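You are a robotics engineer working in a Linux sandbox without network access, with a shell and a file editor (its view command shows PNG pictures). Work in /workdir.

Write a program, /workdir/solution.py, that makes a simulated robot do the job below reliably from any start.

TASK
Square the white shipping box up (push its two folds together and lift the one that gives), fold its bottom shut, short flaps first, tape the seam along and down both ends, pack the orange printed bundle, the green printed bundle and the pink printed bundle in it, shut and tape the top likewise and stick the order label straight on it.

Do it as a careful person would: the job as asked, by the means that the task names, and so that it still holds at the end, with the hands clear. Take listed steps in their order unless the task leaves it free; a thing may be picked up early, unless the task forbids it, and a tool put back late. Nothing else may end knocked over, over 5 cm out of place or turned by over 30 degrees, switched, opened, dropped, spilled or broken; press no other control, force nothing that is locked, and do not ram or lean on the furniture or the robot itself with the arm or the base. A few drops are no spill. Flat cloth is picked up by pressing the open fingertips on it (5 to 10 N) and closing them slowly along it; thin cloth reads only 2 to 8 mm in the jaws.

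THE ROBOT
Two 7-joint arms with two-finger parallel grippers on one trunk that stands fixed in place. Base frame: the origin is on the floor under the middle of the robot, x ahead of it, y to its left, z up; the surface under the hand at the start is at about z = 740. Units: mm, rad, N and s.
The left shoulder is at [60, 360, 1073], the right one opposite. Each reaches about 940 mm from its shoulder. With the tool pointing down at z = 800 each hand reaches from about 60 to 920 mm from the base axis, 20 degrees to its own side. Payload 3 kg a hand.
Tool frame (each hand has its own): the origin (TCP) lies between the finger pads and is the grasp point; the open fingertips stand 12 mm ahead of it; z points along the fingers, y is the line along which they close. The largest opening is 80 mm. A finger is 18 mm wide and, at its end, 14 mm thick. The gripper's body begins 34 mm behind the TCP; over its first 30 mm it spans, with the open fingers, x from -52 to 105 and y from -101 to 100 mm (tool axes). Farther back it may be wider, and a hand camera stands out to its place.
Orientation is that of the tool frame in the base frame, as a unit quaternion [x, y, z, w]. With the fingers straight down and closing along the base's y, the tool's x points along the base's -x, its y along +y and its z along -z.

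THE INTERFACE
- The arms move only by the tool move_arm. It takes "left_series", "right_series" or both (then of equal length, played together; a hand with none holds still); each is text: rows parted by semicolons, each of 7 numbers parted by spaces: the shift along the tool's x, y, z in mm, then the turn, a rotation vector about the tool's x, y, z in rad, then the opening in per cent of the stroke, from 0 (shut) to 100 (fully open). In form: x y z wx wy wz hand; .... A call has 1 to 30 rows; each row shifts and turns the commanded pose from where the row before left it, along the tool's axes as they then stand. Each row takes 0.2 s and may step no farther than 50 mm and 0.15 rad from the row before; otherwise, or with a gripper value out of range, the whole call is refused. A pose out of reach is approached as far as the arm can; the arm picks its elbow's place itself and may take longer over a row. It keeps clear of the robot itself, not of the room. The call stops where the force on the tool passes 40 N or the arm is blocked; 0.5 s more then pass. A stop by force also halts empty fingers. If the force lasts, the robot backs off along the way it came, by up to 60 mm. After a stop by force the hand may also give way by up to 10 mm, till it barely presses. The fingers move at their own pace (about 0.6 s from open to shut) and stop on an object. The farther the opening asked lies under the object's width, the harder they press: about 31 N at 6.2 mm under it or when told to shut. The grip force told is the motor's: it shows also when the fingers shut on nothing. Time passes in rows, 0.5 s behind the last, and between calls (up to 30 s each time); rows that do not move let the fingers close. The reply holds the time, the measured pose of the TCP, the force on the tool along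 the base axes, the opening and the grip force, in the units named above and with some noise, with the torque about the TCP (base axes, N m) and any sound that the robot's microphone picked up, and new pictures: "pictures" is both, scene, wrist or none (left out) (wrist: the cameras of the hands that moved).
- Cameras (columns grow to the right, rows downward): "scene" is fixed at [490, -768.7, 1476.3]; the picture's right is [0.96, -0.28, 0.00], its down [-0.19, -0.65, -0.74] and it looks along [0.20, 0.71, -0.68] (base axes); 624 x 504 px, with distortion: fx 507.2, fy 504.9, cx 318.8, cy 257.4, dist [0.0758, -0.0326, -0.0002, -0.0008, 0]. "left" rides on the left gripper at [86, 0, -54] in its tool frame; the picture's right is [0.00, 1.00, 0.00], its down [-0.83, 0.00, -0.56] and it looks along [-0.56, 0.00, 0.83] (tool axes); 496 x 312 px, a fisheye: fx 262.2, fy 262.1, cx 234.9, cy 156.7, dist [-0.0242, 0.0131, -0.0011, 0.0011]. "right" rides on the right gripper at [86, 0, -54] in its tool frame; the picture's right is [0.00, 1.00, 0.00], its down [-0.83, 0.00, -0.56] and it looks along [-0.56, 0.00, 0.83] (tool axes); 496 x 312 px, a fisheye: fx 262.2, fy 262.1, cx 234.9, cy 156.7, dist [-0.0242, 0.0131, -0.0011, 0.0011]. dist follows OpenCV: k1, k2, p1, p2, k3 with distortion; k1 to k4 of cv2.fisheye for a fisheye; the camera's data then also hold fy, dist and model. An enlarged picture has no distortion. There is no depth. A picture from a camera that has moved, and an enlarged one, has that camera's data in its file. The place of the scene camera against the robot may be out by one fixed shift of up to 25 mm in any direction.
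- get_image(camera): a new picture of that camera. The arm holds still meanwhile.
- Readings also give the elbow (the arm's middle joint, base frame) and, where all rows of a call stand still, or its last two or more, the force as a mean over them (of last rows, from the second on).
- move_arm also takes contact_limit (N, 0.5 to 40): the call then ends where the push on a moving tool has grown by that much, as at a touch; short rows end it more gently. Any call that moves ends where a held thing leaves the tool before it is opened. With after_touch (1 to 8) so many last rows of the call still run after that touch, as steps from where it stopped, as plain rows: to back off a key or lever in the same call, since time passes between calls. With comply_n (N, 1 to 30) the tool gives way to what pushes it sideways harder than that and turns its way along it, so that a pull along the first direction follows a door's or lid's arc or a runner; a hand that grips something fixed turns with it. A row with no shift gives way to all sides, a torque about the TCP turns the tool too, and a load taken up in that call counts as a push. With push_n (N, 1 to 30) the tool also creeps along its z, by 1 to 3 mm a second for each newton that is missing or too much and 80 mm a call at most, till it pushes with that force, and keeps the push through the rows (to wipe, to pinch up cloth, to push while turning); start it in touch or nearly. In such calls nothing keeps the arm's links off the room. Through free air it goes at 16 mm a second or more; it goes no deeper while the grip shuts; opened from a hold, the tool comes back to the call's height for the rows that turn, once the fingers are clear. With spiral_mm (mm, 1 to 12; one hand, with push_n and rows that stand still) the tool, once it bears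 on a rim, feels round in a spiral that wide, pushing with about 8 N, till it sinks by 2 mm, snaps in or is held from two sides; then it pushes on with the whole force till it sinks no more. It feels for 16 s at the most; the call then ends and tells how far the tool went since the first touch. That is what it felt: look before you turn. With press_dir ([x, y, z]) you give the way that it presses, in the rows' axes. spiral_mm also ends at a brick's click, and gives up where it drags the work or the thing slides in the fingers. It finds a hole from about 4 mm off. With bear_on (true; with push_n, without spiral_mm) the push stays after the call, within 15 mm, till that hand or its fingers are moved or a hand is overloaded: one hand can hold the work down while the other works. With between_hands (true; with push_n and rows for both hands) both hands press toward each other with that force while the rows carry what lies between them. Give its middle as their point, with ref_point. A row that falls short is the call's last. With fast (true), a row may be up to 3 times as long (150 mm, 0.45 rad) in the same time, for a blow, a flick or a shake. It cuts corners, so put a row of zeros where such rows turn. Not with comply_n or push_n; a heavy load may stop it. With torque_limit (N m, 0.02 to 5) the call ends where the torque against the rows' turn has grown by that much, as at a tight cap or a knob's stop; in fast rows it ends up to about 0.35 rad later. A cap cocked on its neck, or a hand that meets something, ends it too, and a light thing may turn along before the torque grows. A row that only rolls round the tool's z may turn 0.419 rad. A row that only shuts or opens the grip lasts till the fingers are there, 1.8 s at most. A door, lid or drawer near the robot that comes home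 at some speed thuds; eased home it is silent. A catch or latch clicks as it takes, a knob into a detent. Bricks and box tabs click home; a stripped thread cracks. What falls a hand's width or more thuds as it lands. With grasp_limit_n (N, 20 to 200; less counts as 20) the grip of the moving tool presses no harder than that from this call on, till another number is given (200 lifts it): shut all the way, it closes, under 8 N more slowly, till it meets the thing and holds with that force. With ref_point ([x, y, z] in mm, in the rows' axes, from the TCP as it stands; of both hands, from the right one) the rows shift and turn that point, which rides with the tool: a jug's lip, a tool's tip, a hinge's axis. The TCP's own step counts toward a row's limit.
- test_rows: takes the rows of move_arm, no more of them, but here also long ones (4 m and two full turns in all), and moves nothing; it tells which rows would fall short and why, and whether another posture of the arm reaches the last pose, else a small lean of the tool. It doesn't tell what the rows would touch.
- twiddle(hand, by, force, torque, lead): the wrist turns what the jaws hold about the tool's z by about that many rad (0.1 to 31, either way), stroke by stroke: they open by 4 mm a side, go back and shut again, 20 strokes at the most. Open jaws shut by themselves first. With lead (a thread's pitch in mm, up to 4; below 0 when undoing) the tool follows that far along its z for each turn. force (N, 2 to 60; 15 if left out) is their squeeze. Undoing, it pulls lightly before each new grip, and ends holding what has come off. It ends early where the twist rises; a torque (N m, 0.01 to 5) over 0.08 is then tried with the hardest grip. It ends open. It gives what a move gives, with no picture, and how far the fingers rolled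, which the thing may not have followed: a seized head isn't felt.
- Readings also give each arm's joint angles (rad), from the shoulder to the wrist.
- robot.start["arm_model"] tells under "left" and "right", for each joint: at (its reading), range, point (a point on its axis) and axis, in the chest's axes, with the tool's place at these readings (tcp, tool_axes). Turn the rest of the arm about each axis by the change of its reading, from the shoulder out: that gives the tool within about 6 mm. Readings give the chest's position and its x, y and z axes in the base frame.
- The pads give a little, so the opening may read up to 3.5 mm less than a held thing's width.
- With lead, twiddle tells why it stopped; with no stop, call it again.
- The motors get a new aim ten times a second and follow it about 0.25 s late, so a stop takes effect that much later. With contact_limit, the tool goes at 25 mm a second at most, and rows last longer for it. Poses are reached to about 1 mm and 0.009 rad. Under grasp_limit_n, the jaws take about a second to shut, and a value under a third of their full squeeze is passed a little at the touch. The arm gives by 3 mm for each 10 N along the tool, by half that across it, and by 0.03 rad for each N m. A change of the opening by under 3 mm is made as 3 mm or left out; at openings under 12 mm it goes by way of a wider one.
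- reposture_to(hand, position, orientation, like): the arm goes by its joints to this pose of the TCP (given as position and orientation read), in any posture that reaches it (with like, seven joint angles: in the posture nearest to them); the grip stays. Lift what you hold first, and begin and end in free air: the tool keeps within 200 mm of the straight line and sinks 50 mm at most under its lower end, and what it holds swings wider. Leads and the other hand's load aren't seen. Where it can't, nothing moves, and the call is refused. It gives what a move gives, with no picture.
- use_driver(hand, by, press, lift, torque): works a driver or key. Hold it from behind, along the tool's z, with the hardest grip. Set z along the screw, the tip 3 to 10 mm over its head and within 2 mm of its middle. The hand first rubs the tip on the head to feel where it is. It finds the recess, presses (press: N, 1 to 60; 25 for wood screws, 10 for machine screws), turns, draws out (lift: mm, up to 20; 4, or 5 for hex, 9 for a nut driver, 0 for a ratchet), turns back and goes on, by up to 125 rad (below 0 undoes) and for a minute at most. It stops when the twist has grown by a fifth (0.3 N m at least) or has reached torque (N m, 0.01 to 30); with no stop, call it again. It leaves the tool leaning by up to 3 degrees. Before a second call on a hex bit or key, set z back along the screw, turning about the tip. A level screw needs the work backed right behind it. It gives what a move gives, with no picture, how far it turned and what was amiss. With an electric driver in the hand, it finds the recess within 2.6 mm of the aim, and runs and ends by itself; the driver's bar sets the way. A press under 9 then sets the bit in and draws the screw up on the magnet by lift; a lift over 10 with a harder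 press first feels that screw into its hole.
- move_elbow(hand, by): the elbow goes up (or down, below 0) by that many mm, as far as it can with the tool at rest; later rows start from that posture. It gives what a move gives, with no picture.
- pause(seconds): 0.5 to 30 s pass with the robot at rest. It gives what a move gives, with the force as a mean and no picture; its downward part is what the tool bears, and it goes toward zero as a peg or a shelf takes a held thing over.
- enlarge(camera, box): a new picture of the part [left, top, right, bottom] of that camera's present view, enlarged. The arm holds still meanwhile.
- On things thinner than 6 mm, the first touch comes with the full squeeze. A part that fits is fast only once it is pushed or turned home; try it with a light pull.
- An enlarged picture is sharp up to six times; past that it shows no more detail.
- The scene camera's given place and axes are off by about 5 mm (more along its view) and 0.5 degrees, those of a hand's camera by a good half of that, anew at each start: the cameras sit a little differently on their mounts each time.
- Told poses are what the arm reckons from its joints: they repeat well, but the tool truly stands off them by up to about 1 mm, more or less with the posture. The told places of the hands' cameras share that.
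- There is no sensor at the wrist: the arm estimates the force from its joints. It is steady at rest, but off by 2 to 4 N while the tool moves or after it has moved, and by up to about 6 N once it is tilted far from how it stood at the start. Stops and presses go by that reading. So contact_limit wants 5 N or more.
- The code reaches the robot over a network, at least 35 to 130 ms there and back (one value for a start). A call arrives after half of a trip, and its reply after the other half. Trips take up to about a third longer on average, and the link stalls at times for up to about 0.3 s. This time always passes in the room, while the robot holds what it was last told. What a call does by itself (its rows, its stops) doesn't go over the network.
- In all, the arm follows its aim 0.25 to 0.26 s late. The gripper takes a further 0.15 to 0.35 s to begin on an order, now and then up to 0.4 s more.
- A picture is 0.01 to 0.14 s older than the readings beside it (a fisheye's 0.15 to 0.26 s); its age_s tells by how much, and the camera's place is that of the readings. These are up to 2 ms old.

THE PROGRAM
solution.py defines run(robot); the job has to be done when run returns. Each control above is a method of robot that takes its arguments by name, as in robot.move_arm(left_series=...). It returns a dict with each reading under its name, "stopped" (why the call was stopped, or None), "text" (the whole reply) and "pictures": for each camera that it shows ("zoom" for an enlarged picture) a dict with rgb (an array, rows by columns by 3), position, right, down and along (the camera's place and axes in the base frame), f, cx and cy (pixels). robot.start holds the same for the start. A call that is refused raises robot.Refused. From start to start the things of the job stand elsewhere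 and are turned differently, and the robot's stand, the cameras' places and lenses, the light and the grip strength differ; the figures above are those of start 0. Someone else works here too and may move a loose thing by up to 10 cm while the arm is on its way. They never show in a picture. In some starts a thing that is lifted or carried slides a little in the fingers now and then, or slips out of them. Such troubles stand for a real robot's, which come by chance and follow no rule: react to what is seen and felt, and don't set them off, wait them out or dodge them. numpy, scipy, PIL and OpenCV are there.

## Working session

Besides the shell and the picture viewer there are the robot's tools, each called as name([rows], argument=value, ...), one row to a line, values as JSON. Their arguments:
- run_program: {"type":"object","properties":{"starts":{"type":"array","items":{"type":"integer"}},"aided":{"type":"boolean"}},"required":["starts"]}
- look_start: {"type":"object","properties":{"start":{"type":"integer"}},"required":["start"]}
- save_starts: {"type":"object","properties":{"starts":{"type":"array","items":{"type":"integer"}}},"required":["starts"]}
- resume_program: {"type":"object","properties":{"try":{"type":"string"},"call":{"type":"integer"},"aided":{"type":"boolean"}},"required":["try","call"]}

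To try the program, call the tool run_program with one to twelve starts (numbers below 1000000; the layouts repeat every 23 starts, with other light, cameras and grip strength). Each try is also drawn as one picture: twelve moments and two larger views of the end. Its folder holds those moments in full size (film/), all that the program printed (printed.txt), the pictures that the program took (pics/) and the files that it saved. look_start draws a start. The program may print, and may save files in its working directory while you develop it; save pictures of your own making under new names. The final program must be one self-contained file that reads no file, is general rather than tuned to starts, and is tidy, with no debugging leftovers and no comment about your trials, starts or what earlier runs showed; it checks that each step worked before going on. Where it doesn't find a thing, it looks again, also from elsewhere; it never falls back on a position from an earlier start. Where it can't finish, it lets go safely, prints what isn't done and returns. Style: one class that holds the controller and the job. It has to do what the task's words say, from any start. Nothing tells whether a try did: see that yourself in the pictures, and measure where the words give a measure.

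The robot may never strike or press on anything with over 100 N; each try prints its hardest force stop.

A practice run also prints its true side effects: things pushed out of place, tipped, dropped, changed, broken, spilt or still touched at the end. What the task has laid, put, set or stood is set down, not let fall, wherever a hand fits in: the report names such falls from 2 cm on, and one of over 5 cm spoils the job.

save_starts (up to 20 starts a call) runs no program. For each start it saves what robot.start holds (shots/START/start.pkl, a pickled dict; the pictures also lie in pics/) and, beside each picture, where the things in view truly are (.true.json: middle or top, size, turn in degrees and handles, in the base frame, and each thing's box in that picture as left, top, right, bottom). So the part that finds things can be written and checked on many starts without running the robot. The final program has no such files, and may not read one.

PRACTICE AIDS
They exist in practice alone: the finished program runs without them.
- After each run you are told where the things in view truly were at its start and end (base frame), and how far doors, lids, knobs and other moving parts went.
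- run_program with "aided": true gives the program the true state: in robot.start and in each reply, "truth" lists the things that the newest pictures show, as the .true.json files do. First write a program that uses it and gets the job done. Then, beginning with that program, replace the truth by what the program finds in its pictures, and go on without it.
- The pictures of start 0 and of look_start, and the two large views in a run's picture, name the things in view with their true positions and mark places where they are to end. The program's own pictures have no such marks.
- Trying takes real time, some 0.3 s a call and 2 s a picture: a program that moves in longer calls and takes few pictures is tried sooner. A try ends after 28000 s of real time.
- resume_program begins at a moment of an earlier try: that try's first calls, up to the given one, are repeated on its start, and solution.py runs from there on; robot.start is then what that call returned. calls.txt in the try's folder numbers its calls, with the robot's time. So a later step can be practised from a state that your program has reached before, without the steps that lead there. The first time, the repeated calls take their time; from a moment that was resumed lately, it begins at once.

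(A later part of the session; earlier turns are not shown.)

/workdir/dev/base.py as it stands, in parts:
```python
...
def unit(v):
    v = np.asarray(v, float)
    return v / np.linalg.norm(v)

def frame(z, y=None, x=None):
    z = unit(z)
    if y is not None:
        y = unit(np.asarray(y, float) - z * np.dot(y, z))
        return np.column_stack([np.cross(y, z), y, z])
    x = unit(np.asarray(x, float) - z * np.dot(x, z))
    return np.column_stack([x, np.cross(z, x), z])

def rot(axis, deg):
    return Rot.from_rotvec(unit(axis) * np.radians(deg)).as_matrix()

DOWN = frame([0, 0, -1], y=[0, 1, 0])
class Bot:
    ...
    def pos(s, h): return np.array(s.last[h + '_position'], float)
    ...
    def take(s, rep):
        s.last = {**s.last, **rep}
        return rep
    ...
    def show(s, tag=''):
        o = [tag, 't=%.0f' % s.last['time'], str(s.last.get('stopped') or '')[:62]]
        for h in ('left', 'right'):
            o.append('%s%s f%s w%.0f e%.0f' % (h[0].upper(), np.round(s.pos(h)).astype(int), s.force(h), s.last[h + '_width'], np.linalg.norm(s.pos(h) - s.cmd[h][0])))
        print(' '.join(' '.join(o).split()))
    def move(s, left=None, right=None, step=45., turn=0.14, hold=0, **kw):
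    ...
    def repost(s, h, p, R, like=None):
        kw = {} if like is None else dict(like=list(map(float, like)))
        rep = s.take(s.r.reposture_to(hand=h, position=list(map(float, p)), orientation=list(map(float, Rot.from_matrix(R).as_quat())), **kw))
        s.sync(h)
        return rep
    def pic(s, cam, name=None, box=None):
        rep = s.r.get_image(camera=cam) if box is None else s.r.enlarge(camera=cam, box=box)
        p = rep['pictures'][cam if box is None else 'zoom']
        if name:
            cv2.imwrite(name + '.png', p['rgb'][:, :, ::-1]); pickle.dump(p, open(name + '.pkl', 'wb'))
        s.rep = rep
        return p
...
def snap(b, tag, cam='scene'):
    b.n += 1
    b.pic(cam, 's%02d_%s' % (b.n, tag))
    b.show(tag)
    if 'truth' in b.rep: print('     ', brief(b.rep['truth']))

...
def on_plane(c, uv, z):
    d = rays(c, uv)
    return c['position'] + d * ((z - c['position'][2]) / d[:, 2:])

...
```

resume_program(try="005_start0", call=5, aided=true)

```text
start 0: the program ran to its end; ended at 33 s after 20 calls; force stops 1, the hardest at 40 N; side effects: none; picture: runs/012_start0/film.png
truly, at the start (base frame, mm): white shipping box middle [703.0, 70.0, 742.0], turned -90.0 degrees; orange printed bundle middle [728.0, 265.0, 754.0], turned 1.0 degrees; white shipping box inside top [663.0, 70.0, 823.0], turned -90.0 degrees; green printed bundle middle [734.0, 340.0, 754.0], turned -1.0 degrees; pink printed bundle middle [692.0, 502.0, 754.0], turned 147.0 degrees; order label middle [773.0, -465.0, 815.0], turned -90.0 degrees; white shipping box right bottom flap middle [621.0, -145.0, 745.0], turned to -0.0 degrees (shut 90.0, open 0.0); white shipping box right wall middle [703.0, -145.0, 745.0],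 turned to 2.0 degrees (shut 90.0, open 0.0); red tape gun middle [742.0, -326.0, 769.0], turned 2.0 degrees; white shipping box back bottom flap middle [617.0, -90.0, 751.0], turned to 0.0 degrees (shut 90.0, open 0.0); white shipping box back wall middle [703.0, -90.0, 751.0], turned to 178.0 degrees (shut 90.0, open 0.0); white shipping box right top flap middle [785.0, -145.0, 745.0], turned to -0.0 degrees (shut 90.0, open 0.0); white shipping box back top flap middle [789.0, -90.0, 751.0], turned to 0.0 degrees (shut 90.0, open 0.0); white shipping box left bottom flap middle [621.0, 125.0, 748.0], turned to 0.0 degrees (shut 90.0, open 0.0); label feeder middle [799.0, -465.0, 777.0], turned -90.0 degrees; white shipping box left wall middle [703.0, 125.0, 748.0], turned to 2.0 degrees (shut 90.0, open 0.0)
truly, at the end (base frame, mm): white shipping box middle [672.0, 71.0, 742.0], turned -85.0 degrees; orange printed bundle middle [728.0, 266.0, 754.0], turned 1.0 degrees; white shipping box inside top [633.0, 67.0, 823.0], turned -85.0 degrees; green printed bundle middle [734.0, 340.0, 754.0], turned -1.0 degrees; pink printed bundle middle [692.0, 502.0, 754.0], turned 147.0 degrees; order label middle [773.0, -465.0, 815.0], turned -90.0 degrees; white shipping box left wall middle [667.0, 134.0, 781.0], turned to 26.2 degrees (shut 90.0, open 0.0); white shipping box right wall middle [691.0, -136.0, 777.0], turned to 26.2 degrees (shut 90.0, open 0.0); white shipping box right bottom flap middle [609.0, -143.0, 777.0], turned to -0.0 degrees (shut 90.0, open 0.0); white shipping box left top flap middle [749.0, 142.0, 781.0], turned to 0.0 degrees (shut 90.0, open 0.0); white shipping box left bottom flap middle [585.0, 127.0, 781.0], turned to 0.3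 degrees (shut 90.0, open 0.0); red tape gun middle [742.0, -326.0, 769.0], turned 2.0 degrees; white shipping box right top flap middle [773.0, -129.0, 777.0], turned to -0.0 degrees (shut 90.0, open 0.0); white shipping box back wall middle [685.0, -72.0, 816.0], turned to 153.8 degrees (shut 90.0, open 0.0); white shipping box back bottom flap middle [599.0, -80.0, 816.0], turned to 0.0 degrees (shut 90.0, open 0.0); white shipping box front top flap middle [758.0, 78.0, 742.0], turned to 0.0 degrees (shut 90.0, open 0.0)
truly, parts that move: white shipping box right bottom flap turns from 90 (shut) to 0 (open) degrees: -0 at the start, -0 to -0 on the way, -0 at the end; white shipping box right wall turns from 90 (shut) to 0 (open) degrees: 2 at the start, 2 to 92.7 on the way, 26.2 at the end; white shipping box back bottom flap turns from 90 (shut) to 0 (open) degrees: 0 at the start, 0 to 0 on the way, 0 at the end; white shipping box back wall turns from 90 (shut) to 0 (open) degrees: 178 at the start, 87.3 to 178 on the way, 153.8 at the end; white shipping box right top flap turns from 90 (shut) to 0 (open) degrees: -0 at the start, -0 to -0 on the way, -0 at the end; white shipping box back top flap turns from 90 (shut) to 0 (open) degrees: 0 at the start, 0 to 0 on the way, 0 at the end; white shipping box left bottom flap turns from 90 (shut) to 0 (open) degrees: 0 at the start, 0 to 0.3 on the way, 0.3 at the end; white shipping box left wall turns from 90 (shut) to 0 (open) degrees: 2 at the start, 2 to 92.7 on the way, 26.2 at the end
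down t=12 L[660 225 753] f[-5.5 -0.4 7. ] w0 e1 R[ 690 -238 758] f[ 1.5 -1.3 -0.5] w0 e2
      BOX[673, 76, 742] y-84 t0 Bw=178 bbf=0 btf=0 fbf=0 ftf=0 lbf=0 ltf=0 lw=2 rtf=-0
push t=14 L[661 217 753] f[-4.5 21.6 2.7] w0 e9 R[ 690 -230 756] f[ 1. -20.5 -0.2] w0 e11
      BOX[674, 73, 742] y-85 t0 Bw=178 bbf=0 fbf=0 ftf=0 lbf=0 ltf=0 lw=2 rtf=-0 rw=2
lift t=18 L[661 217 753] f[-1.4 13.5 1. ] w0 e5 R[ 688 -222 808] f[ 1.5 -14.8 2.4] w0 e7
      BOX[674, 73, 742] y-85 t0 Bw=159 bbf=0 ftf=0 lbf=0 ltf=0 lw=21 rbf=-0 rtf=-0 rw=21
t50 t=20 L[661 208 821] f[-1. 6.4 -1.2] w0 e2 R[ 686 -202 846] f[-0.8 -4.9 1.4] w0 e3
      BOX[673, 69, 776] y-84 t15 Bw=129 bbf=0 ftf=0 lbf=0 ltf=0 lw=51 rbf=-0 rtf=-0 rw=51
t70 t=22 L[663 194 864] f[-0.4 3.1 -1.6] w0 e1 R[ 684 -183 867] f[ 1.2 -3.2 -1.2] w0 e1
      BOX[674, 60, 799] y-85 t25 Bw=108 bbf=0 fbf=0 ftf=0 lbf=0 ltf=0 lw=72 rbf=-0 rtf=-0 rw=72
t90 t=24 L[664 170 904] f[-0.3 3.4 -1.3] w0 e2 R[ 682 -162 884] f[ 0.5 -3.2 -0.9] w0 e1
      BOX[675, 48, 819] y-85 t35 Bw=87 bbf=0 fbf=0 ftf=0 lbf=0 ltf=0 lw=93 rbf=-0 rtf=-0 rw=93
t70 t=26 L[662 194 864] f[-0.3 1.9 -0.4] w0 e1 R[ 684 -183 867] f[ 1.4 -2.2 0. ] w0 e1
      BOX[674, 61, 799] y-85 t25 Bw=108 bbf=0 fbf=0 ftf=0 lbf=0 ltf=0 lw=72 rbf=-0 rtf=-0 rw=72
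t50 t=28 L[661 207 822] f[-0.5 1.5 0.7] w0 e1 R[ 686 -201 845] f[ 0.6 -3. 0.6] w0 e1
      BOX[673, 68, 777] y-85 t15 Bw=127 bbf=0 ftf=0 lbf=0 ltf=0 lw=53 rbf=-0 rtf=-0 rw=53
t30 t=31 L[660 216 752] f[-0.7 3.5 0.9] w0 e1 R[ 686 -207 833] f[ 1. -2.2 0.8] w0 e1
      BOX[672, 71, 743] y-85 t0 Bw=145 bbf=0 ftf=0 lbf=0 ltf=0 lw=35 rbf=-0 rtf=-0 rw=35
free t=33 stopped in row 4 (left hand): the force on the tool passed its L[659 233 753] f[-1.8 0.1 0.5] w0 e0 R[ 687 -228 836] f[ 0.6 -0.2 -0.4] w0 e0
      BOX[672, 71, 742] y-85 t0 Bw=154 bbf=0 ftf=0 lbf=0 ltf=0 lw=26 rbf=-0 rtf=-0 rw=26
```

```bash
cd /workdir && cat >> dev/base.py <<'EOF'

def part(b, name):
    for cam in ('scene', 'left', 'right'):
        if cam != 'scene' or not hasattr(b, 'rep'): b.pic(cam)
        for t in b.rep['truth']:
            if t['name'] == ('white shipping box ' + name).strip(): return t
EOF
cat > dev/e1.py <<'EOF'
def run(robot):
    b = Bot(robot)
    Q = rot([0, 0, 1], 5.3); up = Q[:, 2]
    B = np.array([673.5, 74, 743.]) - 135 * Q[:, 1]
    def hands(al, be, pre, ll=0, lr=0, shift=0, yaw=5.3, lift=0):
        Q = rot([0, 0, 1], yaw); u = Q[:, 1]; n = Q[:, 0]
        RL = Q @ frame([0, 0, -1], x=[0, 1, 0]); RR = Q @ rot([0, 1, 0], -10) @ frame([0, 0, -1], x=[0, -1, 0])
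        a, c = np.radians(al), np.radians(be); w = 3.4 * np.sin((a + c) / 2) * 1.2
        O = B + [shift, 0, lift]
        A = O + 270 * (np.cos(a) * u + np.sin(a) * up); C = O + 160 * (-np.cos(c) * u + np.sin(c) * up) - 12 * n
        d = unit(A - C)
        L, R = rot(n, -ll) @ RL, rot(n, lr) @ RR
        return (A + (w - pre) * d + L @ [9, 0, -11], L, 0), (C - (w - pre) * d + R @ [9, 0, -7 - 3 * min(1, be / 10)], R, 0)
    def go(seq, step=8):
        hs = [hands(*q) for q in seq]
        b.move(left=[h[0] for h in hs], right=[h[1] for h in hs], step=step, hold=1)
    l, r = hands(0, 2, -8)
    b.move(left=[(b.pos('left') + 40 * up,), (l[0] + 50 * up, l[1], 0), l], right=[(None,), (r[0] + 80 * up, r[1], 0), r])
    go([(0, 2, 10)], 3)
    go([(0, 6, 10), (0, 12, 9), (0, 20, 6), (4, 22, 6)], 4)
    go([(4, 22, 6, 0, 0, -80, 0)], 5); snap(b, 'carried')
    go([(a, c, p, l, 0, -80, 0) for a, c, p, l in [(10, 30, 3, 0), (15, 35, 3, 0), (25, 45, 3, 10), (35, 55, 3, 15), (42, 65, 3, 20)]]); snap(b, 'open')
    go([(a, c, p, l, 0, -80, 0) for a, c, p, l in [(35, 55, 2, 15), (25, 45, 2, 10), (15, 40, 2, 0), (1, 38, 2, 0), (1, 32, -6, 0)]]); snap(b, 'down')
    b.move(left=(b.cmd['left'][0] + [0, 5, 150],), right=(b.cmd['right'][0] + [0, -15, 100],), step=20)
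    b.move(left=([500, 350, 1000],), right=([450, -250, 950],)); snap(b, 'free')
    for nm in ('', 'right wall', 'right bottom flap'): print(part(b, nm))
EOF
cat dev/base.py dev/e1.py > solution.py
```

```text
(no output)
```

resume_program(try="005_start0", call=5, aided=true)

```text
start 0: the program ran to its end; ended at 39 s after 12 calls; force stops 0; side effects: none; picture: runs/013_start0/film.png
truly, at the start (base frame, mm): white shipping box middle [703.0, 70.0, 742.0], turned -90.0 degrees; orange printed bundle middle [728.0, 265.0, 754.0], turned 1.0 degrees; white shipping box inside top [663.0, 70.0, 823.0], turned -90.0 degrees; green printed bundle middle [734.0, 340.0, 754.0], turned -1.0 degrees; pink printed bundle middle [692.0, 502.0, 754.0], turned 147.0 degrees; order label middle [773.0, -465.0, 815.0], turned -90.0 degrees; white shipping box right bottom flap middle [621.0, -145.0, 745.0], turned to -0.0 degrees (shut 90.0, open 0.0); white shipping box right wall middle [703.0, -145.0, 745.0], turned to 2.0 degrees (shut 90.0, open 0.0); red tape gun middle [742.0, -326.0, 769.0], turned 2.0 degrees; white shipping box back bottom flap middle [617.0, -90.0, 751.0], turned to 0.0 degrees (shut 90.0, open 0.0); white shipping box back wall middle [703.0, -90.0, 751.0], turned to 178.0 degrees (shut 90.0, open 0.0); white shipping box right top flap middle [785.0, -145.0, 745.0], turned to -0.0 degrees (shut 90.0, open 0.0); white shipping box back top flap middle [789.0, -90.0, 751.0], turned to 0.0 degrees (shut 90.0, open 0.0); white shipping box left bottom flap middle [621.0, 125.0, 748.0], turned to 0.0 degrees (shut 90.0, open 0.0); label feeder middle [799.0, -465.0, 777.0], turned -90.0 degrees; white shipping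 box left wall middle [703.0, 125.0, 748.0], turned to 2.0 degrees (shut 90.0, open 0.0)
truly, at the end (base frame, mm): white shipping box middle [605.0, 73.0, 742.0], turned -90.0 degrees; orange printed bundle middle [728.0, 265.0, 754.0], turned 1.0 degrees; white shipping box inside top [565.0, 73.0, 823.0], turned -90.0 degrees; green printed bundle middle [734.0, 340.0, 754.0], turned -1.0 degrees; pink printed bundle middle [692.0, 502.0, 754.0], turned 147.0 degrees; order label middle [773.0, -465.0, 815.0], turned -90.0 degrees; white shipping box right bottom flap middle [522.0, -126.0, 792.0], turned to -0.0 degrees (shut 90.0, open 0.0); white shipping box back bottom flap middle [518.0, -53.0, 844.0], turned to 0.0 degrees (shut 90.0, open 0.0); white shipping box right wall middle [604.0, -127.0, 792.0], turned to 38.2 degrees (shut 90.0, open 0.0); white shipping box back wall middle [604.0, -53.0, 844.0], turned to 141.8 degrees (shut 90.0, open 0.0); white shipping box left bottom flap middle [522.0, 146.0, 794.0], turned to 0.3 degrees (shut 90.0, open 0.0); white shipping box left wall middle [605.0, 146.0, 795.0], turned to 38.2 degrees (shut 90.0, open 0.0); white shipping box right top flap middle [687.0, -127.0, 792.0], turned to -0.0 degrees (shut 90.0, open 0.0); white shipping box back top flap middle [691.0, -53.0, 844.0], turned to 0.0 degrees (shut 90.0, open 0.0); white shipping box left top flap middle [687.0, 146.0, 795.0], turned to 0.0 degrees (shut 90.0, open 0.0); red tape gun middle [742.0, -326.0, 769.0], turned 2.0 degrees
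truly, parts that move: white shipping box right bottom flap turns from 90 (shut) to 0 (open) degrees: -0 at the start, -0 to -0 on the way, -0 at the end; white shipping box right wall turns from 90 (shut) to 0 (open) degrees: 2 at the start, 2 to 109.3 on the way, 38.2 at the end; white shipping box back bottom flap turns from 90 (shut) to 0 (open) degrees: 0 at the start, 0 to 0 on the way, 0 at the end; white shipping box back wall turns from 90 (shut) to 0 (open) degrees: 178 at the start, 70.7 to 178 on the way, 141.8 at the end; white shipping box right top flap turns from 90 (shut) to 0 (open) degrees: -0 at the start, -0 to -0 on the way, -0 at the end; white shipping box back top flap turns from 90 (shut) to 0 (open) degrees: 0 at the start, 0 to 0 on the way, 0 at the end; white shipping box left bottom flap turns from 90 (shut) to 0 (open) degrees: 0 at the start, 0 to 0.3 on the way, 0.3 at the end; white shipping box left wall turns from 90 (shut) to 0 (open) degrees: 2 at the start, 2 to 109.3 on the way, 38.2 at the end
carried t=23 L[606 218 773] f[ 1.2 12.8 -1.3] w0 e5 R[ 593 -218 814] f[ 0.6 -13.2 1.6] w0 e6
      BOX[605, 74, 751] y-90 t4 Bw=152 bbf=0 fbf=0 ftf=0 lbf=0 ltf=0 lw=28 rbf=-0 rtf=-0 rw=28
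open t=29 L[605 152 931] f[-0.4 2.8 -1.6] w0 e1 R[ 592 -137 898] f[ 0.3 -2.6 -0.6] w0 e1
      BOX[604, 39, 832] y-90 t42 Bw=71 bbf=0 btf=0 ftf=0 lbf=0 ltf=0 lw=109 rbf=-0 rtf=-0 rw=109
down t=35 L[606 225 757] f[-1.4 -0.9 0.3] w0 e1 R[ 592 -211 839] f[ 0.6 -0.5 -0.5] w0 e1
      BOX[605, 73, 742] y-90 t0 Bw=142 bbf=0 btf=0 fbf=0 ftf=0 lbf=0 ltf=0 lw=38 rtf=-0
free t=39 L[ 500 349 1000] f[ 1.3 -0.7 -1.1] w0 e1 R[ 450 -250 950] f[ 0.4 0.9 -1. ] w0 e0
      BOX[605, 73, 742] y-90 t0 Bw=142 bbf=0 btf=0 lbf=0 ltf=0 lw=38 rbf=-0 rtf=-0 rw=38
{'name': 'white shipping box', 'centre': [605.0, 73.0, 742.0], 'size': [270.0, 91.0, 4.0], 'yaw': -90.0, 'tilt': 0, 'foot_top_z': [740.0, 743.0]}
{'name': 'white shipping box right wall', 'centre': [604.0, -127.0, 792.0], 'moves': 'turns', 'axis': [-1.0, 0.0, 0.0], 'pivot': [604.0, -62.0, 743.0], 'now': 38.2, 'shut_open': [90.0, 0.0]}
{'name': 'white shipping box right bottom flap', 'centre': [522.0, -126.0, 792.0], 'handles': [[489.0, -106.0, 776.0]], 'moves': 'turns', 'axis': [0.0, 0.79, -0.62], 'pivot': [562.0, -126.0, 792.0], 'now': -0.0, 'shut_open': [90.0, 0.0]}
```

```bash
cd /workdir && tail -3 runs/013_start0/calls.txt; cat > dev/e1.py <<'EOF'
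def run(robot):
    b = Bot(robot)
    B = np.array([494, -62, 743.])
    def pin(th, back=0, g=None, dz=0):
        t = np.radians(th); e = np.array([0, -np.cos(t), np.sin(t)]); o = np.array([0, -np.sin(t), -np.cos(t)])
        return (B + 80 * e + 1.7 * o + [-back, 0, dz], frame([1, 0, 0], x=e), g)
    def sweep(a, c, **k):
        b.move(right=[pin(t, **k) for t in np.linspace(a, c, int(abs(c - a) / 4) + 2)], hold=2)
    p, R, _ = pin(38, 50)
    b.move(right=[([430, -200, 900], rot([0, 1, 0], -40) @ rot([0, 0, 1], 90) @ DOWN), (p, R, 35)]); b.show(); print(b.last['right_joint angles'])
    b.move(right=pin(38), step=8, contact_limit=8); b.show()
    b.move(right=pin(38, 0, 0), hold=4); snap(b, 'pinched'); print(b.last['right_ft_torque'])
    sweep(38, 90); snap(b, 'sq'); print(b.last['right_ft_torque'])
    b.move(left=[([430, 300, 900], rot([0, 1, 0], -40) @ rot([0, 0, 1], 90) @ DOWN, 0), ([480, 270, 815], frame([1, -0.5, 0], x=[0, 0, 1]))]); b.show(); print(b.last['left_joint angles'])
    snap(b, 'ready'); print(b.last['right_ft_torque'])
    b.take(robot.pause(seconds=30)); b.show(); print(b.last['right_ft_torque'])
    sweep(90, 45); snap(b, 'back'); print(b.last['right_ft_torque'])
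    b.move(right=pin(45, 0, 50), hold=4); snap(b, 'let')
    b.move(right=pin(45, 50, 50), step=10); snap(b, 'let')
EOF
cat dev/base.py dev/e1.py > solution.py
```

```text
15 37.5 s move_arm
16 39.1 s move_arm
17 39.1 s get_image
```

resume_program(try="013_start0", call=17, aided=true)

```text
start 0: the program ran to its end; ended at 96 s after 16 calls; force stops 0; side effects: none; picture: runs/014_start0/film.png
truly, at the start (base frame, mm): white shipping box middle [703.0, 70.0, 742.0], turned -90.0 degrees; orange printed bundle middle [728.0, 265.0, 754.0], turned 1.0 degrees; white shipping box inside top [663.0, 70.0, 823.0], turned -90.0 degrees; green printed bundle middle [734.0, 340.0, 754.0], turned -1.0 degrees; pink printed bundle middle [692.0, 502.0, 754.0], turned 147.0 degrees; order label middle [773.0, -465.0, 815.0], turned -90.0 degrees; white shipping box right bottom flap middle [621.0, -145.0, 745.0], turned to -0.0 degrees (shut 90.0, open 0.0); white shipping box right wall middle [703.0, -145.0, 745.0], turned to 2.0 degrees (shut 90.0, open 0.0); red tape gun middle [742.0, -326.0, 769.0], turned 2.0 degrees; white shipping box back bottom flap middle [617.0, -90.0, 751.0], turned to 0.0 degrees (shut 90.0, open 0.0); white shipping box back wall middle [703.0, -90.0, 751.0], turned to 178.0 degrees (shut 90.0, open 0.0); white shipping box right top flap middle [785.0, -145.0, 745.0], turned to -0.0 degrees (shut 90.0, open 0.0); white shipping box back top flap middle [789.0, -90.0, 751.0], turned to 0.0 degrees (shut 90.0, open 0.0); white shipping box left bottom flap middle [621.0, 125.0, 748.0], turned to 0.0 degrees (shut 90.0, open 0.0); label feeder middle [799.0, -465.0, 777.0], turned -90.0 degrees; white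 shipping box left wall middle [703.0, 125.0, 748.0], turned to 2.0 degrees (shut 90.0, open 0.0)
truly, at the end (base frame, mm): white shipping box middle [605.0, 73.0, 742.0], turned -90.0 degrees; orange printed bundle middle [728.0, 265.0, 754.0], turned 1.0 degrees; white shipping box inside top [565.0, 73.0, 823.0], turned -90.0 degrees; green printed bundle middle [734.0, 340.0, 754.0], turned -1.0 degrees; pink printed bundle middle [692.0, 502.0, 754.0], turned 147.0 degrees; order label middle [773.0, -465.0, 815.0], turned -90.0 degrees; white shipping box left bottom flap middle [522.0, 146.0, 794.0], turned to 0.3 degrees (shut 90.0, open 0.0); white shipping box right bottom flap middle [522.0, -126.0, 792.0], turned to -0.0 degrees (shut 90.0, open 0.0); white shipping box back bottom flap middle [518.0, -53.0, 844.0], turned to 0.0 degrees (shut 90.0, open 0.0); white shipping box left wall middle [605.0, 146.0, 795.0], turned to 38.2 degrees (shut 90.0, open 0.0); white shipping box right wall middle [604.0, -127.0, 792.0], turned to 38.2 degrees (shut 90.0, open 0.0); white shipping box front bottom flap middle [518.0, 73.0, 742.0], turned to 0.0 degrees (shut 90.0, open 0.0); white shipping box back wall middle [604.0, -53.0, 844.0], turned to 141.8 degrees (shut 90.0, open 0.0); white shipping box left top flap middle [687.0, 146.0, 795.0], turned to 0.0 degrees (shut 90.0, open 0.0); white shipping box right top flap middle [687.0, -127.0, 792.0], turned to -0.0 degrees (shut 90.0, open 0.0); white shipping box back top flap middle [691.0, -53.0, 844.0], turned to 0.0 degrees (shut 90.0, open 0.0)
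truly, parts that move: white shipping box right bottom flap turns from 90 (shut) to 0 (open) degrees: -0 at the start, -0 to -0 on the way, -0 at the end; white shipping box right wall turns from 90 (shut) to 0 (open) degrees: 2 at the start, 2 to 109.3 on the way, 38.2 at the end; white shipping box back bottom flap turns from 90 (shut) to 0 (open) degrees: 0 at the start, 0 to 0 on the way, 0 at the end; white shipping box back wall turns from 90 (shut) to 0 (open) degrees: 178 at the start, 70.7 to 178 on the way, 141.8 at the end; white shipping box right top flap turns from 90 (shut) to 0 (open) degrees: -0 at the start, -0 to -0 on the way, -0 at the end; white shipping box back top flap turns from 90 (shut) to 0 (open) degrees: 0 at the start, 0 to 0 on the way, 0 at the end; white shipping box left bottom flap turns from 90 (shut) to 0 (open) degrees: 0 at the start, 0 to 0.3 on the way, 0.3 at the end; white shipping box left wall turns from 90 (shut) to 0 (open) degrees: 2 at the start, 2 to 109.3 on the way, 38.2 at the end
t=42 L[ 500 349 1000] f[ 0.4 0.1 -0.2] w0 e0 R[ 431 -191 886] f[-0.1 -0.5 -3.1] w28 e116
[-1.103, -0.744, 1.806, 2.991, -0.087, -0.572, -0.581]
t=43 L[ 500 349 1000] f[ 0.2 -0.3 0. ] w0 e1 R[ 438 -193 879] f[ 0.2 -1.1 -3. ] w28 e124
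pinched t=45 L[ 500 349 1000] f[ 0.2 -0.4 -0.1] w0 e1 R[ 438 -193 879] f[ 0.2 -1.2 -2.9] w0 e124
      BOX[605, 73, 742] y-90 t0 Bw=142 bbf=0 btf=0 fbf=0 lbf=0 ltf=0 lw=38 rbf=-0 rtf=-0 rw=38
[0.18, -0.49, 0.11]
sq t=49 L[ 500 349 1000] f[ 0.2 -0.2 -0.4] w0 e1 R[ 482 -158 922] f[ 0.4 -1.2 -2.4] w0 e137
      BOX[605, 73, 742] y-90 t0 Bw=142 bbf=0 btf=0 fbf=0 lbf=0 ltf=0 lw=38 rbf=-0 rtf=-0 rw=38
[0.21, -0.51, -0.03]
t=58 L[459 286 855] f[-1.4 2.4 -2.7] w0 e48 R[ 482 -158 922] f[-0.9 -0.5 -3.2] w0 e137
[1.122, -1.724, -2.217, 2.733, -2.871, 0.468, -2.96]
ready t=58 L[459 286 855] f[-1.4 2.4 -2.7] w0 e48 R[ 482 -158 922] f[-0.9 -0.5 -3.2] w0 e137
      BOX[605, 73, 742] y-90 t0 Bw=142 bbf=0 btf=0 fbf=0 lbf=0 ltf=0 lw=38 rbf=-0 rtf=-0 rw=38
[0.05, -0.73, 0.06]
t=88 L[459 286 855] f[-1.5 2.5 -2.8] w0 e48 R[ 482 -158 922] f[-1. -0.5 -3.2] w0 e137
[0.03, -0.73, 0.08]
back t=92 L[459 286 855] f[-1.7 2.4 -2.7] w0 e48 R[ 445 -191 886] f[-0.7 -0.8 -2. ] w0 e123
      BOX[605, 73, 742] y-90 t0 Bw=142 bbf=0 btf=0 fbf=0 lbf=0 ltf=0 lw=38 rbf=-0 rtf=-0 rw=38
[0.34, -0.37, 0.02]
let t=94 L[459 286 855] f[-1.7 2.4 -2.8] w0 e48 R[ 445 -191 886] f[-0.8 -0.8 -1.9] w40 e123
      BOX[605, 73, 742] y-90 t0 Bw=142 bbf=0 btf=0 fbf=0 lbf=0 ltf=0 lw=38 rbf=-0 rtf=-0 rw=38
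let t=96 L[459 286 855] f[-1.5 2.2 -2.8] w0 e48 R[ 409 -188 920] f[ 0. -1. -3.4] w40 e144
      BOX[605, 73, 742] y-90 t0 Bw=142 bbf=0 btf=0 fbf=0 lbf=0 ltf=0 lw=38 rbf=-0 rtf=-0 rw=38
```

```bash
cd /workdir && cat >> dev/base.py <<'EOF'

class Arm:
    def __init__(s, start, h):
        m = start['arm_model'][h]
        s.h = h; s.q0 = np.array(m['at']); s.lo, s.hi = np.array(m['range']).T
        s.pt = np.array(m['point']) + [0, 0, 1073.1]; s.ax = np.array([unit(a) for a in m['axis']])
        s.tcp = np.array(m['tcp']) + [0, 0, 1073.1]; s.R0 = Rot.from_matrix(np.array(m['tool_axes']).T).as_matrix()
        s.K = np.array([[[0, -a[2], a[1]], [a[2], 0, -a[0]], [-a[1], a[0], 0]] for a in s.ax]); s.K2 = s.K @ s.K
    def fk(s, q):
        """q: (n,7) -> p (n,3), R (n,3,3), joint points (n,7,3), axes (n,7,3)"""
        d = np.atleast_2d(q) - s.q0; n = len(d)
        R = np.tile(np.eye(3), (n, 1, 1)); t = np.zeros((n, 3)); P = []; A = []
        for i in range(7):
            P.append(R @ s.pt[i] + t); A.append(R @ s.ax[i])
            E = np.eye(3) + np.sin(d[:, i])[:, None, None] * s.K[i] + (1 - np.cos(d[:, i]))[:, None, None] * s.K2[i]
            R = R @ E; t = P[-1] - R @ s.pt[i]
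        return R @ s.tcp + t, R @ s.R0, np.stack(P, 1), np.stack(A, 1)
    def margin(s, q): return np.minimum(q - s.lo, s.hi - q).min(-1)
    def ik(s, p, R, q, iters=40, center=0.):
        q = np.atleast_2d(q).astype(float).copy()
        for it in range(iters):
            fp, fR, P, A = s.fk(q)
            e = np.hstack([(p - fp) / 400, Rot.from_matrix(R @ fR.transpose(0, 2, 1)).as_rotvec()])
            J = np.concatenate([np.cross(A, fp[:, None] - P) / 400, A], 2).transpose(0, 2, 1)
            Ji = J.transpose(0, 2, 1) @ np.linalg.inv(J @ J.transpose(0, 2, 1) + 1e-3 * np.eye(6))
            dq = (Ji @ e[..., None])[..., 0]
            if center and it < iters - 4:
                g = center * (np.exp(-(q - s.lo) / 0.25) - np.exp(-(s.hi - q) / 0.25))
                dq += g - (Ji @ (J @ g[..., None]))[..., 0]
            dq *= np.minimum(1, 0.4 / (np.abs(dq).max(1, keepdims=True) + 1e-9))
            q = np.clip(q + dq, s.lo, s.hi)
        fp, fR, P, A = s.fk(q)
        err = np.linalg.norm(p - fp, axis=1) + 200 * np.linalg.norm(Rot.from_matrix(R @ fR.transpose(0, 2, 1)).as_rotvec(), axis=1)
        return q, err
    def follow(s, path, n=150, seed=0, q=None):
        """postures that carry the tool along the path: list of (margin, qs), best first"""
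        rng = np.random.default_rng(seed)
        q = rng.uniform(s.lo, s.hi, (n, 7)) if q is None else np.atleast_2d(q)
        q, err = s.ik(path[0][0], path[0][1], q, 50, 0.3)
        q = q[err < 2]; qs = [q]; ok = np.ones(len(q), bool)
        if not len(q): return []
        for w in path[1:]:
            q2, err = s.ik(w[0], w[1], q, 10, 0.1)
            ok &= (err < 2) & (np.abs(q2 - q).max(1) < 0.8); q = q2; qs.append(q)
        qs = np.stack(qs, 1)[ok]
        out = []
        for Q in sorted(qs, key=lambda Q: -s.margin(Q).min()):
            if all(np.abs(Q[0] - o[1][0]).max() > 1.0 for o in out): out.append((s.margin(Q).min(), Q))
        return out
    def report(s, path, **k):
        res = s.follow(path, **k)
        if not res: print('   none')
        for m, Q in res[:5]:
            P = s.fk(Q)[2]
            print('   m=%.2f q0=%s q1=%s elbow=%s minz(elbow,wrist)=%.0f %.0f' % (m, np.array2string(Q[0], precision=2), np.array2string(Q[-1], precision=2), P[0, 3].round(), P[:, 3, 2].min(), P[:, 5, 2].min()))
        return res
EOF
cat > dev/t1.py <<'EOF'
exec(open('/workdir/dev/base.py').read())
st = pickle.load(open('shots/0/start.pkl', 'rb'))
AR, AL = Arm(st, 'right'), Arm(st, 'left')
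print(AR.fk([0.141, 0.204, 0.199, 2.304, -2.742, 0.981, -0.264])[:2])
sc = st['pictures']['scene']
for z in (700, 740): print('stand', on_plane(sc, [[66, 175], [27, 503]], z))
B = np.array([494, -62, 743.])
for tilt in (0, 20):
  for sgn in (1, -1):
    def pin(th):
        t = np.radians(th); e = np.array([0, -np.cos(t), np.sin(t)])
        return (B + 80 * e, frame(np.cos(np.radians(tilt)) * np.array([1, 0, 0]) - np.sin(np.radians(tilt)) * e, x=sgn * e))
    print('pin', tilt, sgn); AR.report([pin(t) for t in range(38, 131, 8)])
EOF
time python3 dev/t1.py
```

```text
(array([[ 681. , -191.8, 1021.2]]), array([[[ 0.,  0.,  1.],
        [-0., -1.,  0.],
        [ 1., -0., -0.]]]))
stand [[ 161.5  551.2  700. ]
 [ 171.8 -346.4  700. ]]
stand [[ 178.4  483.2  740. ]
 [ 188.2 -368.1  740. ]]
pin 0 1
   m=0.59 q0=[ 1.68  0.94 -0.71  2.44 -2.03  1.1   1.23] q1=[ 1.81  0.97 -0.77  2.25 -1.84  0.96 -0.54] elbow=[  81.  -63. 1208.] minz(elbow,wrist)=1202 876
   m=0.57 q0=[-1.26 -1.11  2.29  2.42 -1.95  0.91  1.32] q1=[-1.16 -1.15  2.21  2.24 -1.73  0.76 -0.5 ] elbow=[  26.  -48. 1164.] minz(elbow,wrist)=1158 873
   m=0.48 q0=[ 0.67  0.68  0.11  2.51 -2.38  1.66  0.89] q1=[ 1.04  0.7  -0.06  2.29 -2.14  1.46 -0.73] elbow=[ 260. -190. 1267.] minz(elbow,wrist)=1262 880
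   m=0.08 q0=[-0.77  1.52  0.83  2.55  2.67  1.87 -0.21] q1=[-0.49  1.65  0.98  2.38  2.79  1.98 -1.84] elbow=[ 332. -537. 1035.] minz(elbow,wrist)=1002 831
   m=0.04 q0=[ 2.34 -1.56 -2.31  2.55  2.62  1.85 -0.25] q1=[ 2.63 -1.69 -2.16  2.37  2.75  1.96 -1.87] elbow=[ 324. -546. 1021.] minz(elbow,wrist)=991 827
pin 0 -1
   m=0.02 q0=[-1.26 -1.12  2.29  2.42 -1.95  0.9  -1.82] q1=[-1.12 -1.2   2.17  2.23 -1.7   0.7  -3.63] elbow=[  25.  -48. 1163.] minz(elbow,wrist)=1143 873
   m=0.02 q0=[ 2.1   1.4  -0.99  2.39 -1.85  0.61 -1.71] q1=[ 2.02  1.2  -0.97  2.23 -1.7   0.7  -3.63] elbow=[ -42.  -50. 1081.] minz(elbow,wrist)=1081 868
pin 20 1
   m=0.31 q0=[-1.39 -0.92  2.29  2.53 -2.55  1.    1.53] q1=[-1.11 -1.18  2.04  2.24 -1.29  0.33 -0.94] elbow=[  71.  -68. 1220.] minz(elbow,wrist)=1126 907
   m=0.30 q0=[ 1.66  0.85 -0.8   2.54 -2.57  1.05  1.46] q1=[ 1.96  1.07 -1.03  2.23 -1.41  0.45 -0.9 ] elbow=[  93.  -80. 1238.] minz(elbow,wrist)=1187 910
pin 20 -1
   none
real	0m0.946s
user	0m0.973s
sys	0m0.082s
```

```bash
cd /workdir && cat >> dev/base.py <<'EOF'

def arms(b):
    if not hasattr(b, 'arm'):
        st = b.r.start if 'arm_model' in b.r.start else pickle.load(open('/workdir/shots/0/start.pkl', 'rb'))
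        b.arm = {h: Arm(st, h) for h in ('left', 'right')}
    return b.arm

def enter(b, h, path, like=None):
    A = arms(b)[h]
    q = np.array(b.last[h + '_joint angles'])
    if like is None:
        res = A.follow(path)
        sg = 1 if h == 'left' else -1
        def score(r):
            P = A.fk(r[1])[2]
            return min(r[0], 0.45) - 0.05 * np.abs(r[1][0] - q).sum() + min(0, (sg * P[:, 3, 1]).min() - 200) / 500 + min(0, P[:, 3, 2].min() - 1100) / 500
        like = max(res, key=score)[1][0]
    rep = b.repost(h, path[0][0], path[0][1], like)
    print('   enter', h, np.array2string(np.array(rep[h + '_joint angles']), precision=2), rep['stopped'] or '')
EOF
cat > dev/e1.py <<'EOF'
def run(robot):
    b = Bot(robot)
    B = np.array([494, -62, 743.])
    def pin(th, back=0, g=None, dz=0):
        t = np.radians(th); e = np.array([0, -np.cos(t), np.sin(t)]); o = np.array([0, -np.sin(t), -np.cos(t)])
        return (B + 80 * e + 1.7 * o + [-back, 0, dz], frame([1, 0, 0], x=e), g)
    def sweep(a, c, **k):
        b.move(right=[pin(t, **k) for t in np.linspace(a, c, int(abs(c - a) / 4) + 2)], hold=2)
    def flap(ph, off=0):
        t = np.radians(ph); d = np.array([-np.cos(t), -np.sin(t), 0]); m = np.array([-np.sin(t), np.cos(t), 0])
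        a = np.radians(-45 + 0.6 * ph); R = frame([np.cos(a), np.sin(a), 0], x=[0, 0, 1])
        reach = 12 * abs(R[:, 2] @ m) + 13 * abs(R[:, 1] @ m)
        return (np.array([562.5, 208, 797]) + 55 * d + (3.4 + reach + off) * m, R, 0)
    def fold(a, c, off=0):
        b.move(left=[flap(t, off) for t in np.linspace(a, c, int(abs(c - a) / 6) + 2)], hold=2)
    b.move(right=([400, -220, 950],), left=([420, 380, 950],))
    p0 = pin(38, 80)
    enter(b, 'right', [(p0[0] + [0, -60, 100], p0[1])] + [pin(t) for t in range(38, 131, 8)], like=[0.67, 0.68, 0.11, 2.51, -2.38, 1.66, 0.89])
    b.move(right=[pin(38, 80, 35), pin(38, 30)]); b.show()
    b.move(right=pin(38), step=8, contact_limit=8); b.show()
    b.move(right=pin(38, 0, 0), hold=4); snap(b, 'pinched'); print(b.last['right_ft_torque'])
    sweep(38, 90); snap(b, 'sq'); print(b.last['right_ft_torque'])
    p0 = flap(0, 60)
    enter(b, 'left', [(p0[0] + [-50, 0, 100], p0[1]), p0] + [flap(t) for t in range(0, 131, 10)])
    b.move(left=[p0, flap(0, 5)]); snap(b, 'ready'); print(b.last['right_ft_torque'])
    fold(0, 45); snap(b, 'f45')
    fold(45, 90); snap(b, 'f90'); print(b.last['right_ft_torque'])
    fold(90, 0); snap(b, 'f0')
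    fold(0, 90); b.take(robot.pause(seconds=30)); b.show()
    fold(90, 0); snap(b, 'f0 after30')
    fold(0, 90); snap(b, 'f90')
    b.move(right=pin(90, 0, 50), hold=4); snap(b, 'let')
    b.move(right=pin(90, 60, 50), step=10); snap(b, 'let')
    fold(90, 75); snap(b, 'f75')
EOF
cat dev/base.py dev/e1.py > solution.py
```

```text
(no output)
```

resume_program(try="013_start0", call=17, aided=true)

```text
start 0: the program ran to its end; ended at 121 s after 29 calls; force stops 0; side effects: order box right bottom is still touched; picture: runs/015_start0/film.png
truly, at the start (base frame, mm): white shipping box middle [703.0, 70.0, 742.0], turned -90.0 degrees; orange printed bundle middle [728.0, 265.0, 754.0], turned 1.0 degrees; white shipping box inside top [663.0, 70.0, 823.0], turned -90.0 degrees; green printed bundle middle [734.0, 340.0, 754.0], turned -1.0 degrees; pink printed bundle middle [692.0, 502.0, 754.0], turned 147.0 degrees; order label middle [773.0, -465.0, 815.0], turned -90.0 degrees; white shipping box right bottom flap middle [621.0, -145.0, 745.0], turned to -0.0 degrees (shut 90.0, open 0.0); white shipping box right wall middle [703.0, -145.0, 745.0], turned to 2.0 degrees (shut 90.0, open 0.0); red tape gun middle [742.0, -326.0, 769.0], turned 2.0 degrees; white shipping box back bottom flap middle [617.0, -90.0, 751.0], turned to 0.0 degrees (shut 90.0, open 0.0); white shipping box back wall middle [703.0, -90.0, 751.0], turned to 178.0 degrees (shut 90.0, open 0.0); white shipping box right top flap middle [785.0, -145.0, 745.0], turned to -0.0 degrees (shut 90.0, open 0.0); white shipping box back top flap middle [789.0, -90.0, 751.0], turned to 0.0 degrees (shut 90.0, open 0.0); white shipping box left bottom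 flap middle [621.0, 125.0, 748.0], turned to 0.0 degrees (shut 90.0, open 0.0); label feeder middle [799.0, -465.0, 777.0], turned -90.0 degrees; white shipping box left wall middle [703.0, 125.0, 748.0], turned to 2.0 degrees (shut 90.0, open 0.0)
truly, at the end (base frame, mm): white shipping box middle [615.0, 95.0, 742.0], turned -107.0 degrees; orange printed bundle middle [728.0, 265.0, 754.0], turned 1.0 degrees; white shipping box inside top [577.0, 107.0, 823.0], turned -107.0 degrees; green printed bundle middle [734.0, 340.0, 754.0], turned -1.0 degrees; pink printed bundle middle [692.0, 502.0, 754.0], turned 147.0 degrees; order label middle [773.0, -465.0, 815.0], turned -90.0 degrees; white shipping box left bottom flap middle [560.0, 198.0, 804.0], turned to -1.3 degrees (shut 90.0, open 0.0); white shipping box right bottom flap middle [481.0, -63.0, 801.0], turned to 1.0 degrees (shut 90.0, open 0.0); white shipping box front bottom flap middle [533.0, 120.0, 742.0], turned to 0.6 degrees (shut 90.0, open 0.0); white shipping box left wall middle [639.0, 174.0, 804.0], turned to 47.0 degrees (shut 90.0, open 0.0); white shipping box back bottom flap middle [501.0, 16.0, 863.0], turned to 0.0 degrees (shut 90.0, open 0.0); white shipping box right wall middle [560.0, -87.0, 801.0], turned to 47.0 degrees (shut 90.0, open 0.0); white shipping box back wall middle [584.0, -9.0, 863.0], turned to 133.0 degrees (shut 90.0, open 0.0); white shipping box left top flap middle [718.0, 150.0, 804.0], turned to 0.0 degrees (shut 90.0, open 0.0); white shipping box front top flap middle [698.0, 70.0, 742.0], turned to 0.2 degrees (shut 90.0, open 0.0); white shipping box right top flap middle [639.0, -111.0, 801.0], turned to -0.0 degrees (shut 90.0, open 0.0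)
truly, parts that move: white shipping box right bottom flap turns from 90 (shut) to 0 (open) degrees: -0 at the start, -11.5 to 2.4 on the way, 1 at the end; white shipping box right wall turns from 90 (shut) to 0 (open) degrees: 2 at the start, 2 to 89.9 on the way, 47 at the end; white shipping box back bottom flap turns from 90 (shut) to 0 (open) degrees: 0 at the start, 0 to 0 on the way, 0 at the end; white shipping box back wall turns from 90 (shut) to 0 (open) degrees: 178 at the start, 90.1 to 178 on the way, 133 at the end; white shipping box right top flap turns from 90 (shut) to 0 (open) degrees: -0 at the start, -0 to -0 on the way, -0 at the end; white shipping box back top flap turns from 90 (shut) to 0 (open) degrees: 0 at the start, 0 to 0 on the way, 0 at the end; white shipping box left bottom flap turns from 90 (shut) to 0 (open) degrees: 0 at the start, -14.7 to 66 on the way, -1.3 at the end; white shipping box left wall turns from 90 (shut) to 0 (open) degrees: 2 at the start, 2 to 89.9 on the way, 47 at the end
   enter right [ 1.06  0.22 -0.17  2.93 -2.25  1.54  0.94] 
t=46 L[421 380 950] f[-1.9 1.2 0.6] w0 e1 R[ 464 -126 790] f[-2.8 -0.8 -4.5] w28 e1
t=47 L[421 380 950] f[-1.7 1.2 0.6] w0 e1 R[ 494 -127 790] f[-3.2 -0.9 -5.7] w28 e1
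pinched t=49 L[421 380 950] f[-1.7 1.2 0.5] w0 e1 R[ 494 -126 791] f[-3.2 -0.4 -5.3] w3 e1
      Bw=142 bbf=0 btf=0 fbf=0 ftf=0 lbf=0 ltf=0 lw=38 rbf=-0 rtf=-0 rw=38
[0.1, -0.81, -0.01]
sq t=53 L[421 380 950] f[-1.6 1.1 0.4] w0 e1 R[494 -63 823] f[-2.1 -2.8 -5.4] w3 e0
      BOX[604, 74, 742] y-90 t0 Bw=90 bbf=0 btf=0 fbf=0 ftf=0 lbf=0 lw=90 rbf=-0 rtf=-0 rw=90
[0.04, -0.87, -0.05]
   enter left [-1.46 -1.53  2.27  2.92 -2.56  2.07  1.37] 
ready t=60 L[508 234 798] f[-2. 4.1 -4.3] w0 e1 R[494 -63 822] f[-1.5 -1.9 -4.2] w3 e1
      BOX[604, 74, 742] y-90 t0 Bw=90 bbf=0 fbf=0 ftf=0 lbf=0 ltf=0 lw=90 rbf=0 rtf=-0 rw=90
[0.17, -1.08, 0.14]
f45 t=63 L[509 186 797] f[-3.7 9.8 -4.4] w0 e2 R[494 -66 822] f[-1.7 -5.9 -3.4] w3 e2
      BOX[603, 71, 742] y-89 t0 Bw=90 bbf=0 fbf=0 ftf=0 lbf=43 ltf=0 lw=90 rbf=2 rtf=-0 rw=90
f90 t=66 L[544 154 797] f[-3.7 8.3 -1.7] w0 e1 R[494 -66 822] f[-1.7 -5.8 -3.7] w3 e2
      Bw=90 bbf=0 btf=0 fbf=0 ftf=0 lbf=66 ltf=0 lw=90 rbf=-5 rtf=-0 rw=90
[0.12, -0.98, -0.3]
f0 t=71 L[508 229 797] f[-2.8 2.3 -5.3] w0 e0 R[494 -64 822] f[-2. -2.8 -3.6] w3 e1
      Bw=90 bbf=0 btf=0 fbf=0 ftf=0 lbf=33 ltf=0 lw=90 rbf=-5 rtf=-0 rw=90
t=106 L[545 153 798] f[-2.7 4.7 -2.4] w0 e1 R[494 -64 822] f[-1.3 -2.2 -4. ] w3 e1
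f0 after30 t=110 L[507 229 798] f[-3.2 2.2 -5.2] w0 e1 R[494 -63 822] f[-1.6 -0.6 -5.5] w3 e1
      Bw=90 bbf=0 btf=0 fbf=1 ftf=0 lbf=-15 ltf=0 lw=90 rbf=-6 rtf=-0 rw=90
f90 t=114 L[545 152 798] f[-3.2 4.4 -2.8] w0 e1 R[494 -64 822] f[-1.5 -1.7 -5.8] w3 e1
      Bw=90 bbf=0 btf=0 fbf=1 ftf=0 lbf=-2 ltf=0 lw=90 rbf=-6 rtf=-0 rw=90
let t=116 L[545 153 798] f[-3.2 4.5 -2.8] w0 e1 R[494 -64 822] f[-1.6 -2. -6.8] w40 e1
      Bw=118 bbf=0 btf=0 fbf=1 ftf=0 lbf=-2 ltf=0 lw=62 rbf=1 rtf=-0 rw=62
let t=119 L[545 153 798] f[-2.6 4.5 -3.1] w0 e1 R[434 -63 823] f[-2.3 -2.5 -5.6] w40 e1
      BOX[615, 95, 742] y-107 t0 Bw=133 bbf=0 fbf=1 ftf=0 lbf=-1 ltf=0 lw=47 rbf=1 rtf=-0 rw=47
f75 t=121 L[531 160 798] f[-1.6 2.8 -3.2] w0 e1 R[434 -63 822] f[-2.2 -2.7 -5.5] w40 e1
      Bw=133 bbf=0 btf=0 fbf=1 ftf=0 lbf=-1 ltf=0 lw=47 rbf=1 rtf=-0 rw=47
```

```bash
cd /workdir && sed -n 22,27p runs/015_start0/calls.txt; cat > dev/e1.py <<'EOF'
def run(robot):
    b = Bot(robot)
    B = np.array([494, -62, 743.])
    def pin(th, back=0, g=None, dz=0):
        t = np.radians(th); e = np.array([0, -np.cos(t), np.sin(t)]); o = np.array([0, -np.sin(t), -np.cos(t)])
        return (B + 80 * e + 1.7 * o + [-back, -100 * max(0, -np.cos(t)), dz], frame([1, 0, 0], x=e), g)
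    def sweep(a, c, **k):
        b.move(right=[pin(t, **k) for t in np.linspace(a, c, int(abs(c - a) / 4) + 2)], hold=2)
    def probe(th):
        b.move(right=pin(th, 0, 80), hold=4); snap(b, 'let'); print(b.last['right_joint angles'])
    sweep(90, 130); snap(b, 'o130'); print(b.last['right_ft_torque'])
    sweep(130, 70); probe(70); b.move(right=pin(70, 0, 0), hold=4)
    sweep(70, 130); b.take(robot.pause(seconds=30)); sweep(130, 70); probe(70); b.move(right=pin(70, 0, 0), hold=4)
    sweep(70, 160); snap(b, 'o160'); print(b.last['right_ft_torque'])
    sweep(160, 85); probe(85)
    b.move(right=pin(85, 60, 80), step=10); snap(b, 'free')
    b.take(robot.pause(seconds=30)); snap(b, 'later')
EOF
cat dev/base.py dev/e1.py > solution.py
```

```text
22 49.4 s move_arm
23 49.4 s get_image
24 53.4 s move_arm
25 53.5 s get_image
26 58.6 s reposture_to
27 60.2 s move_arm
```

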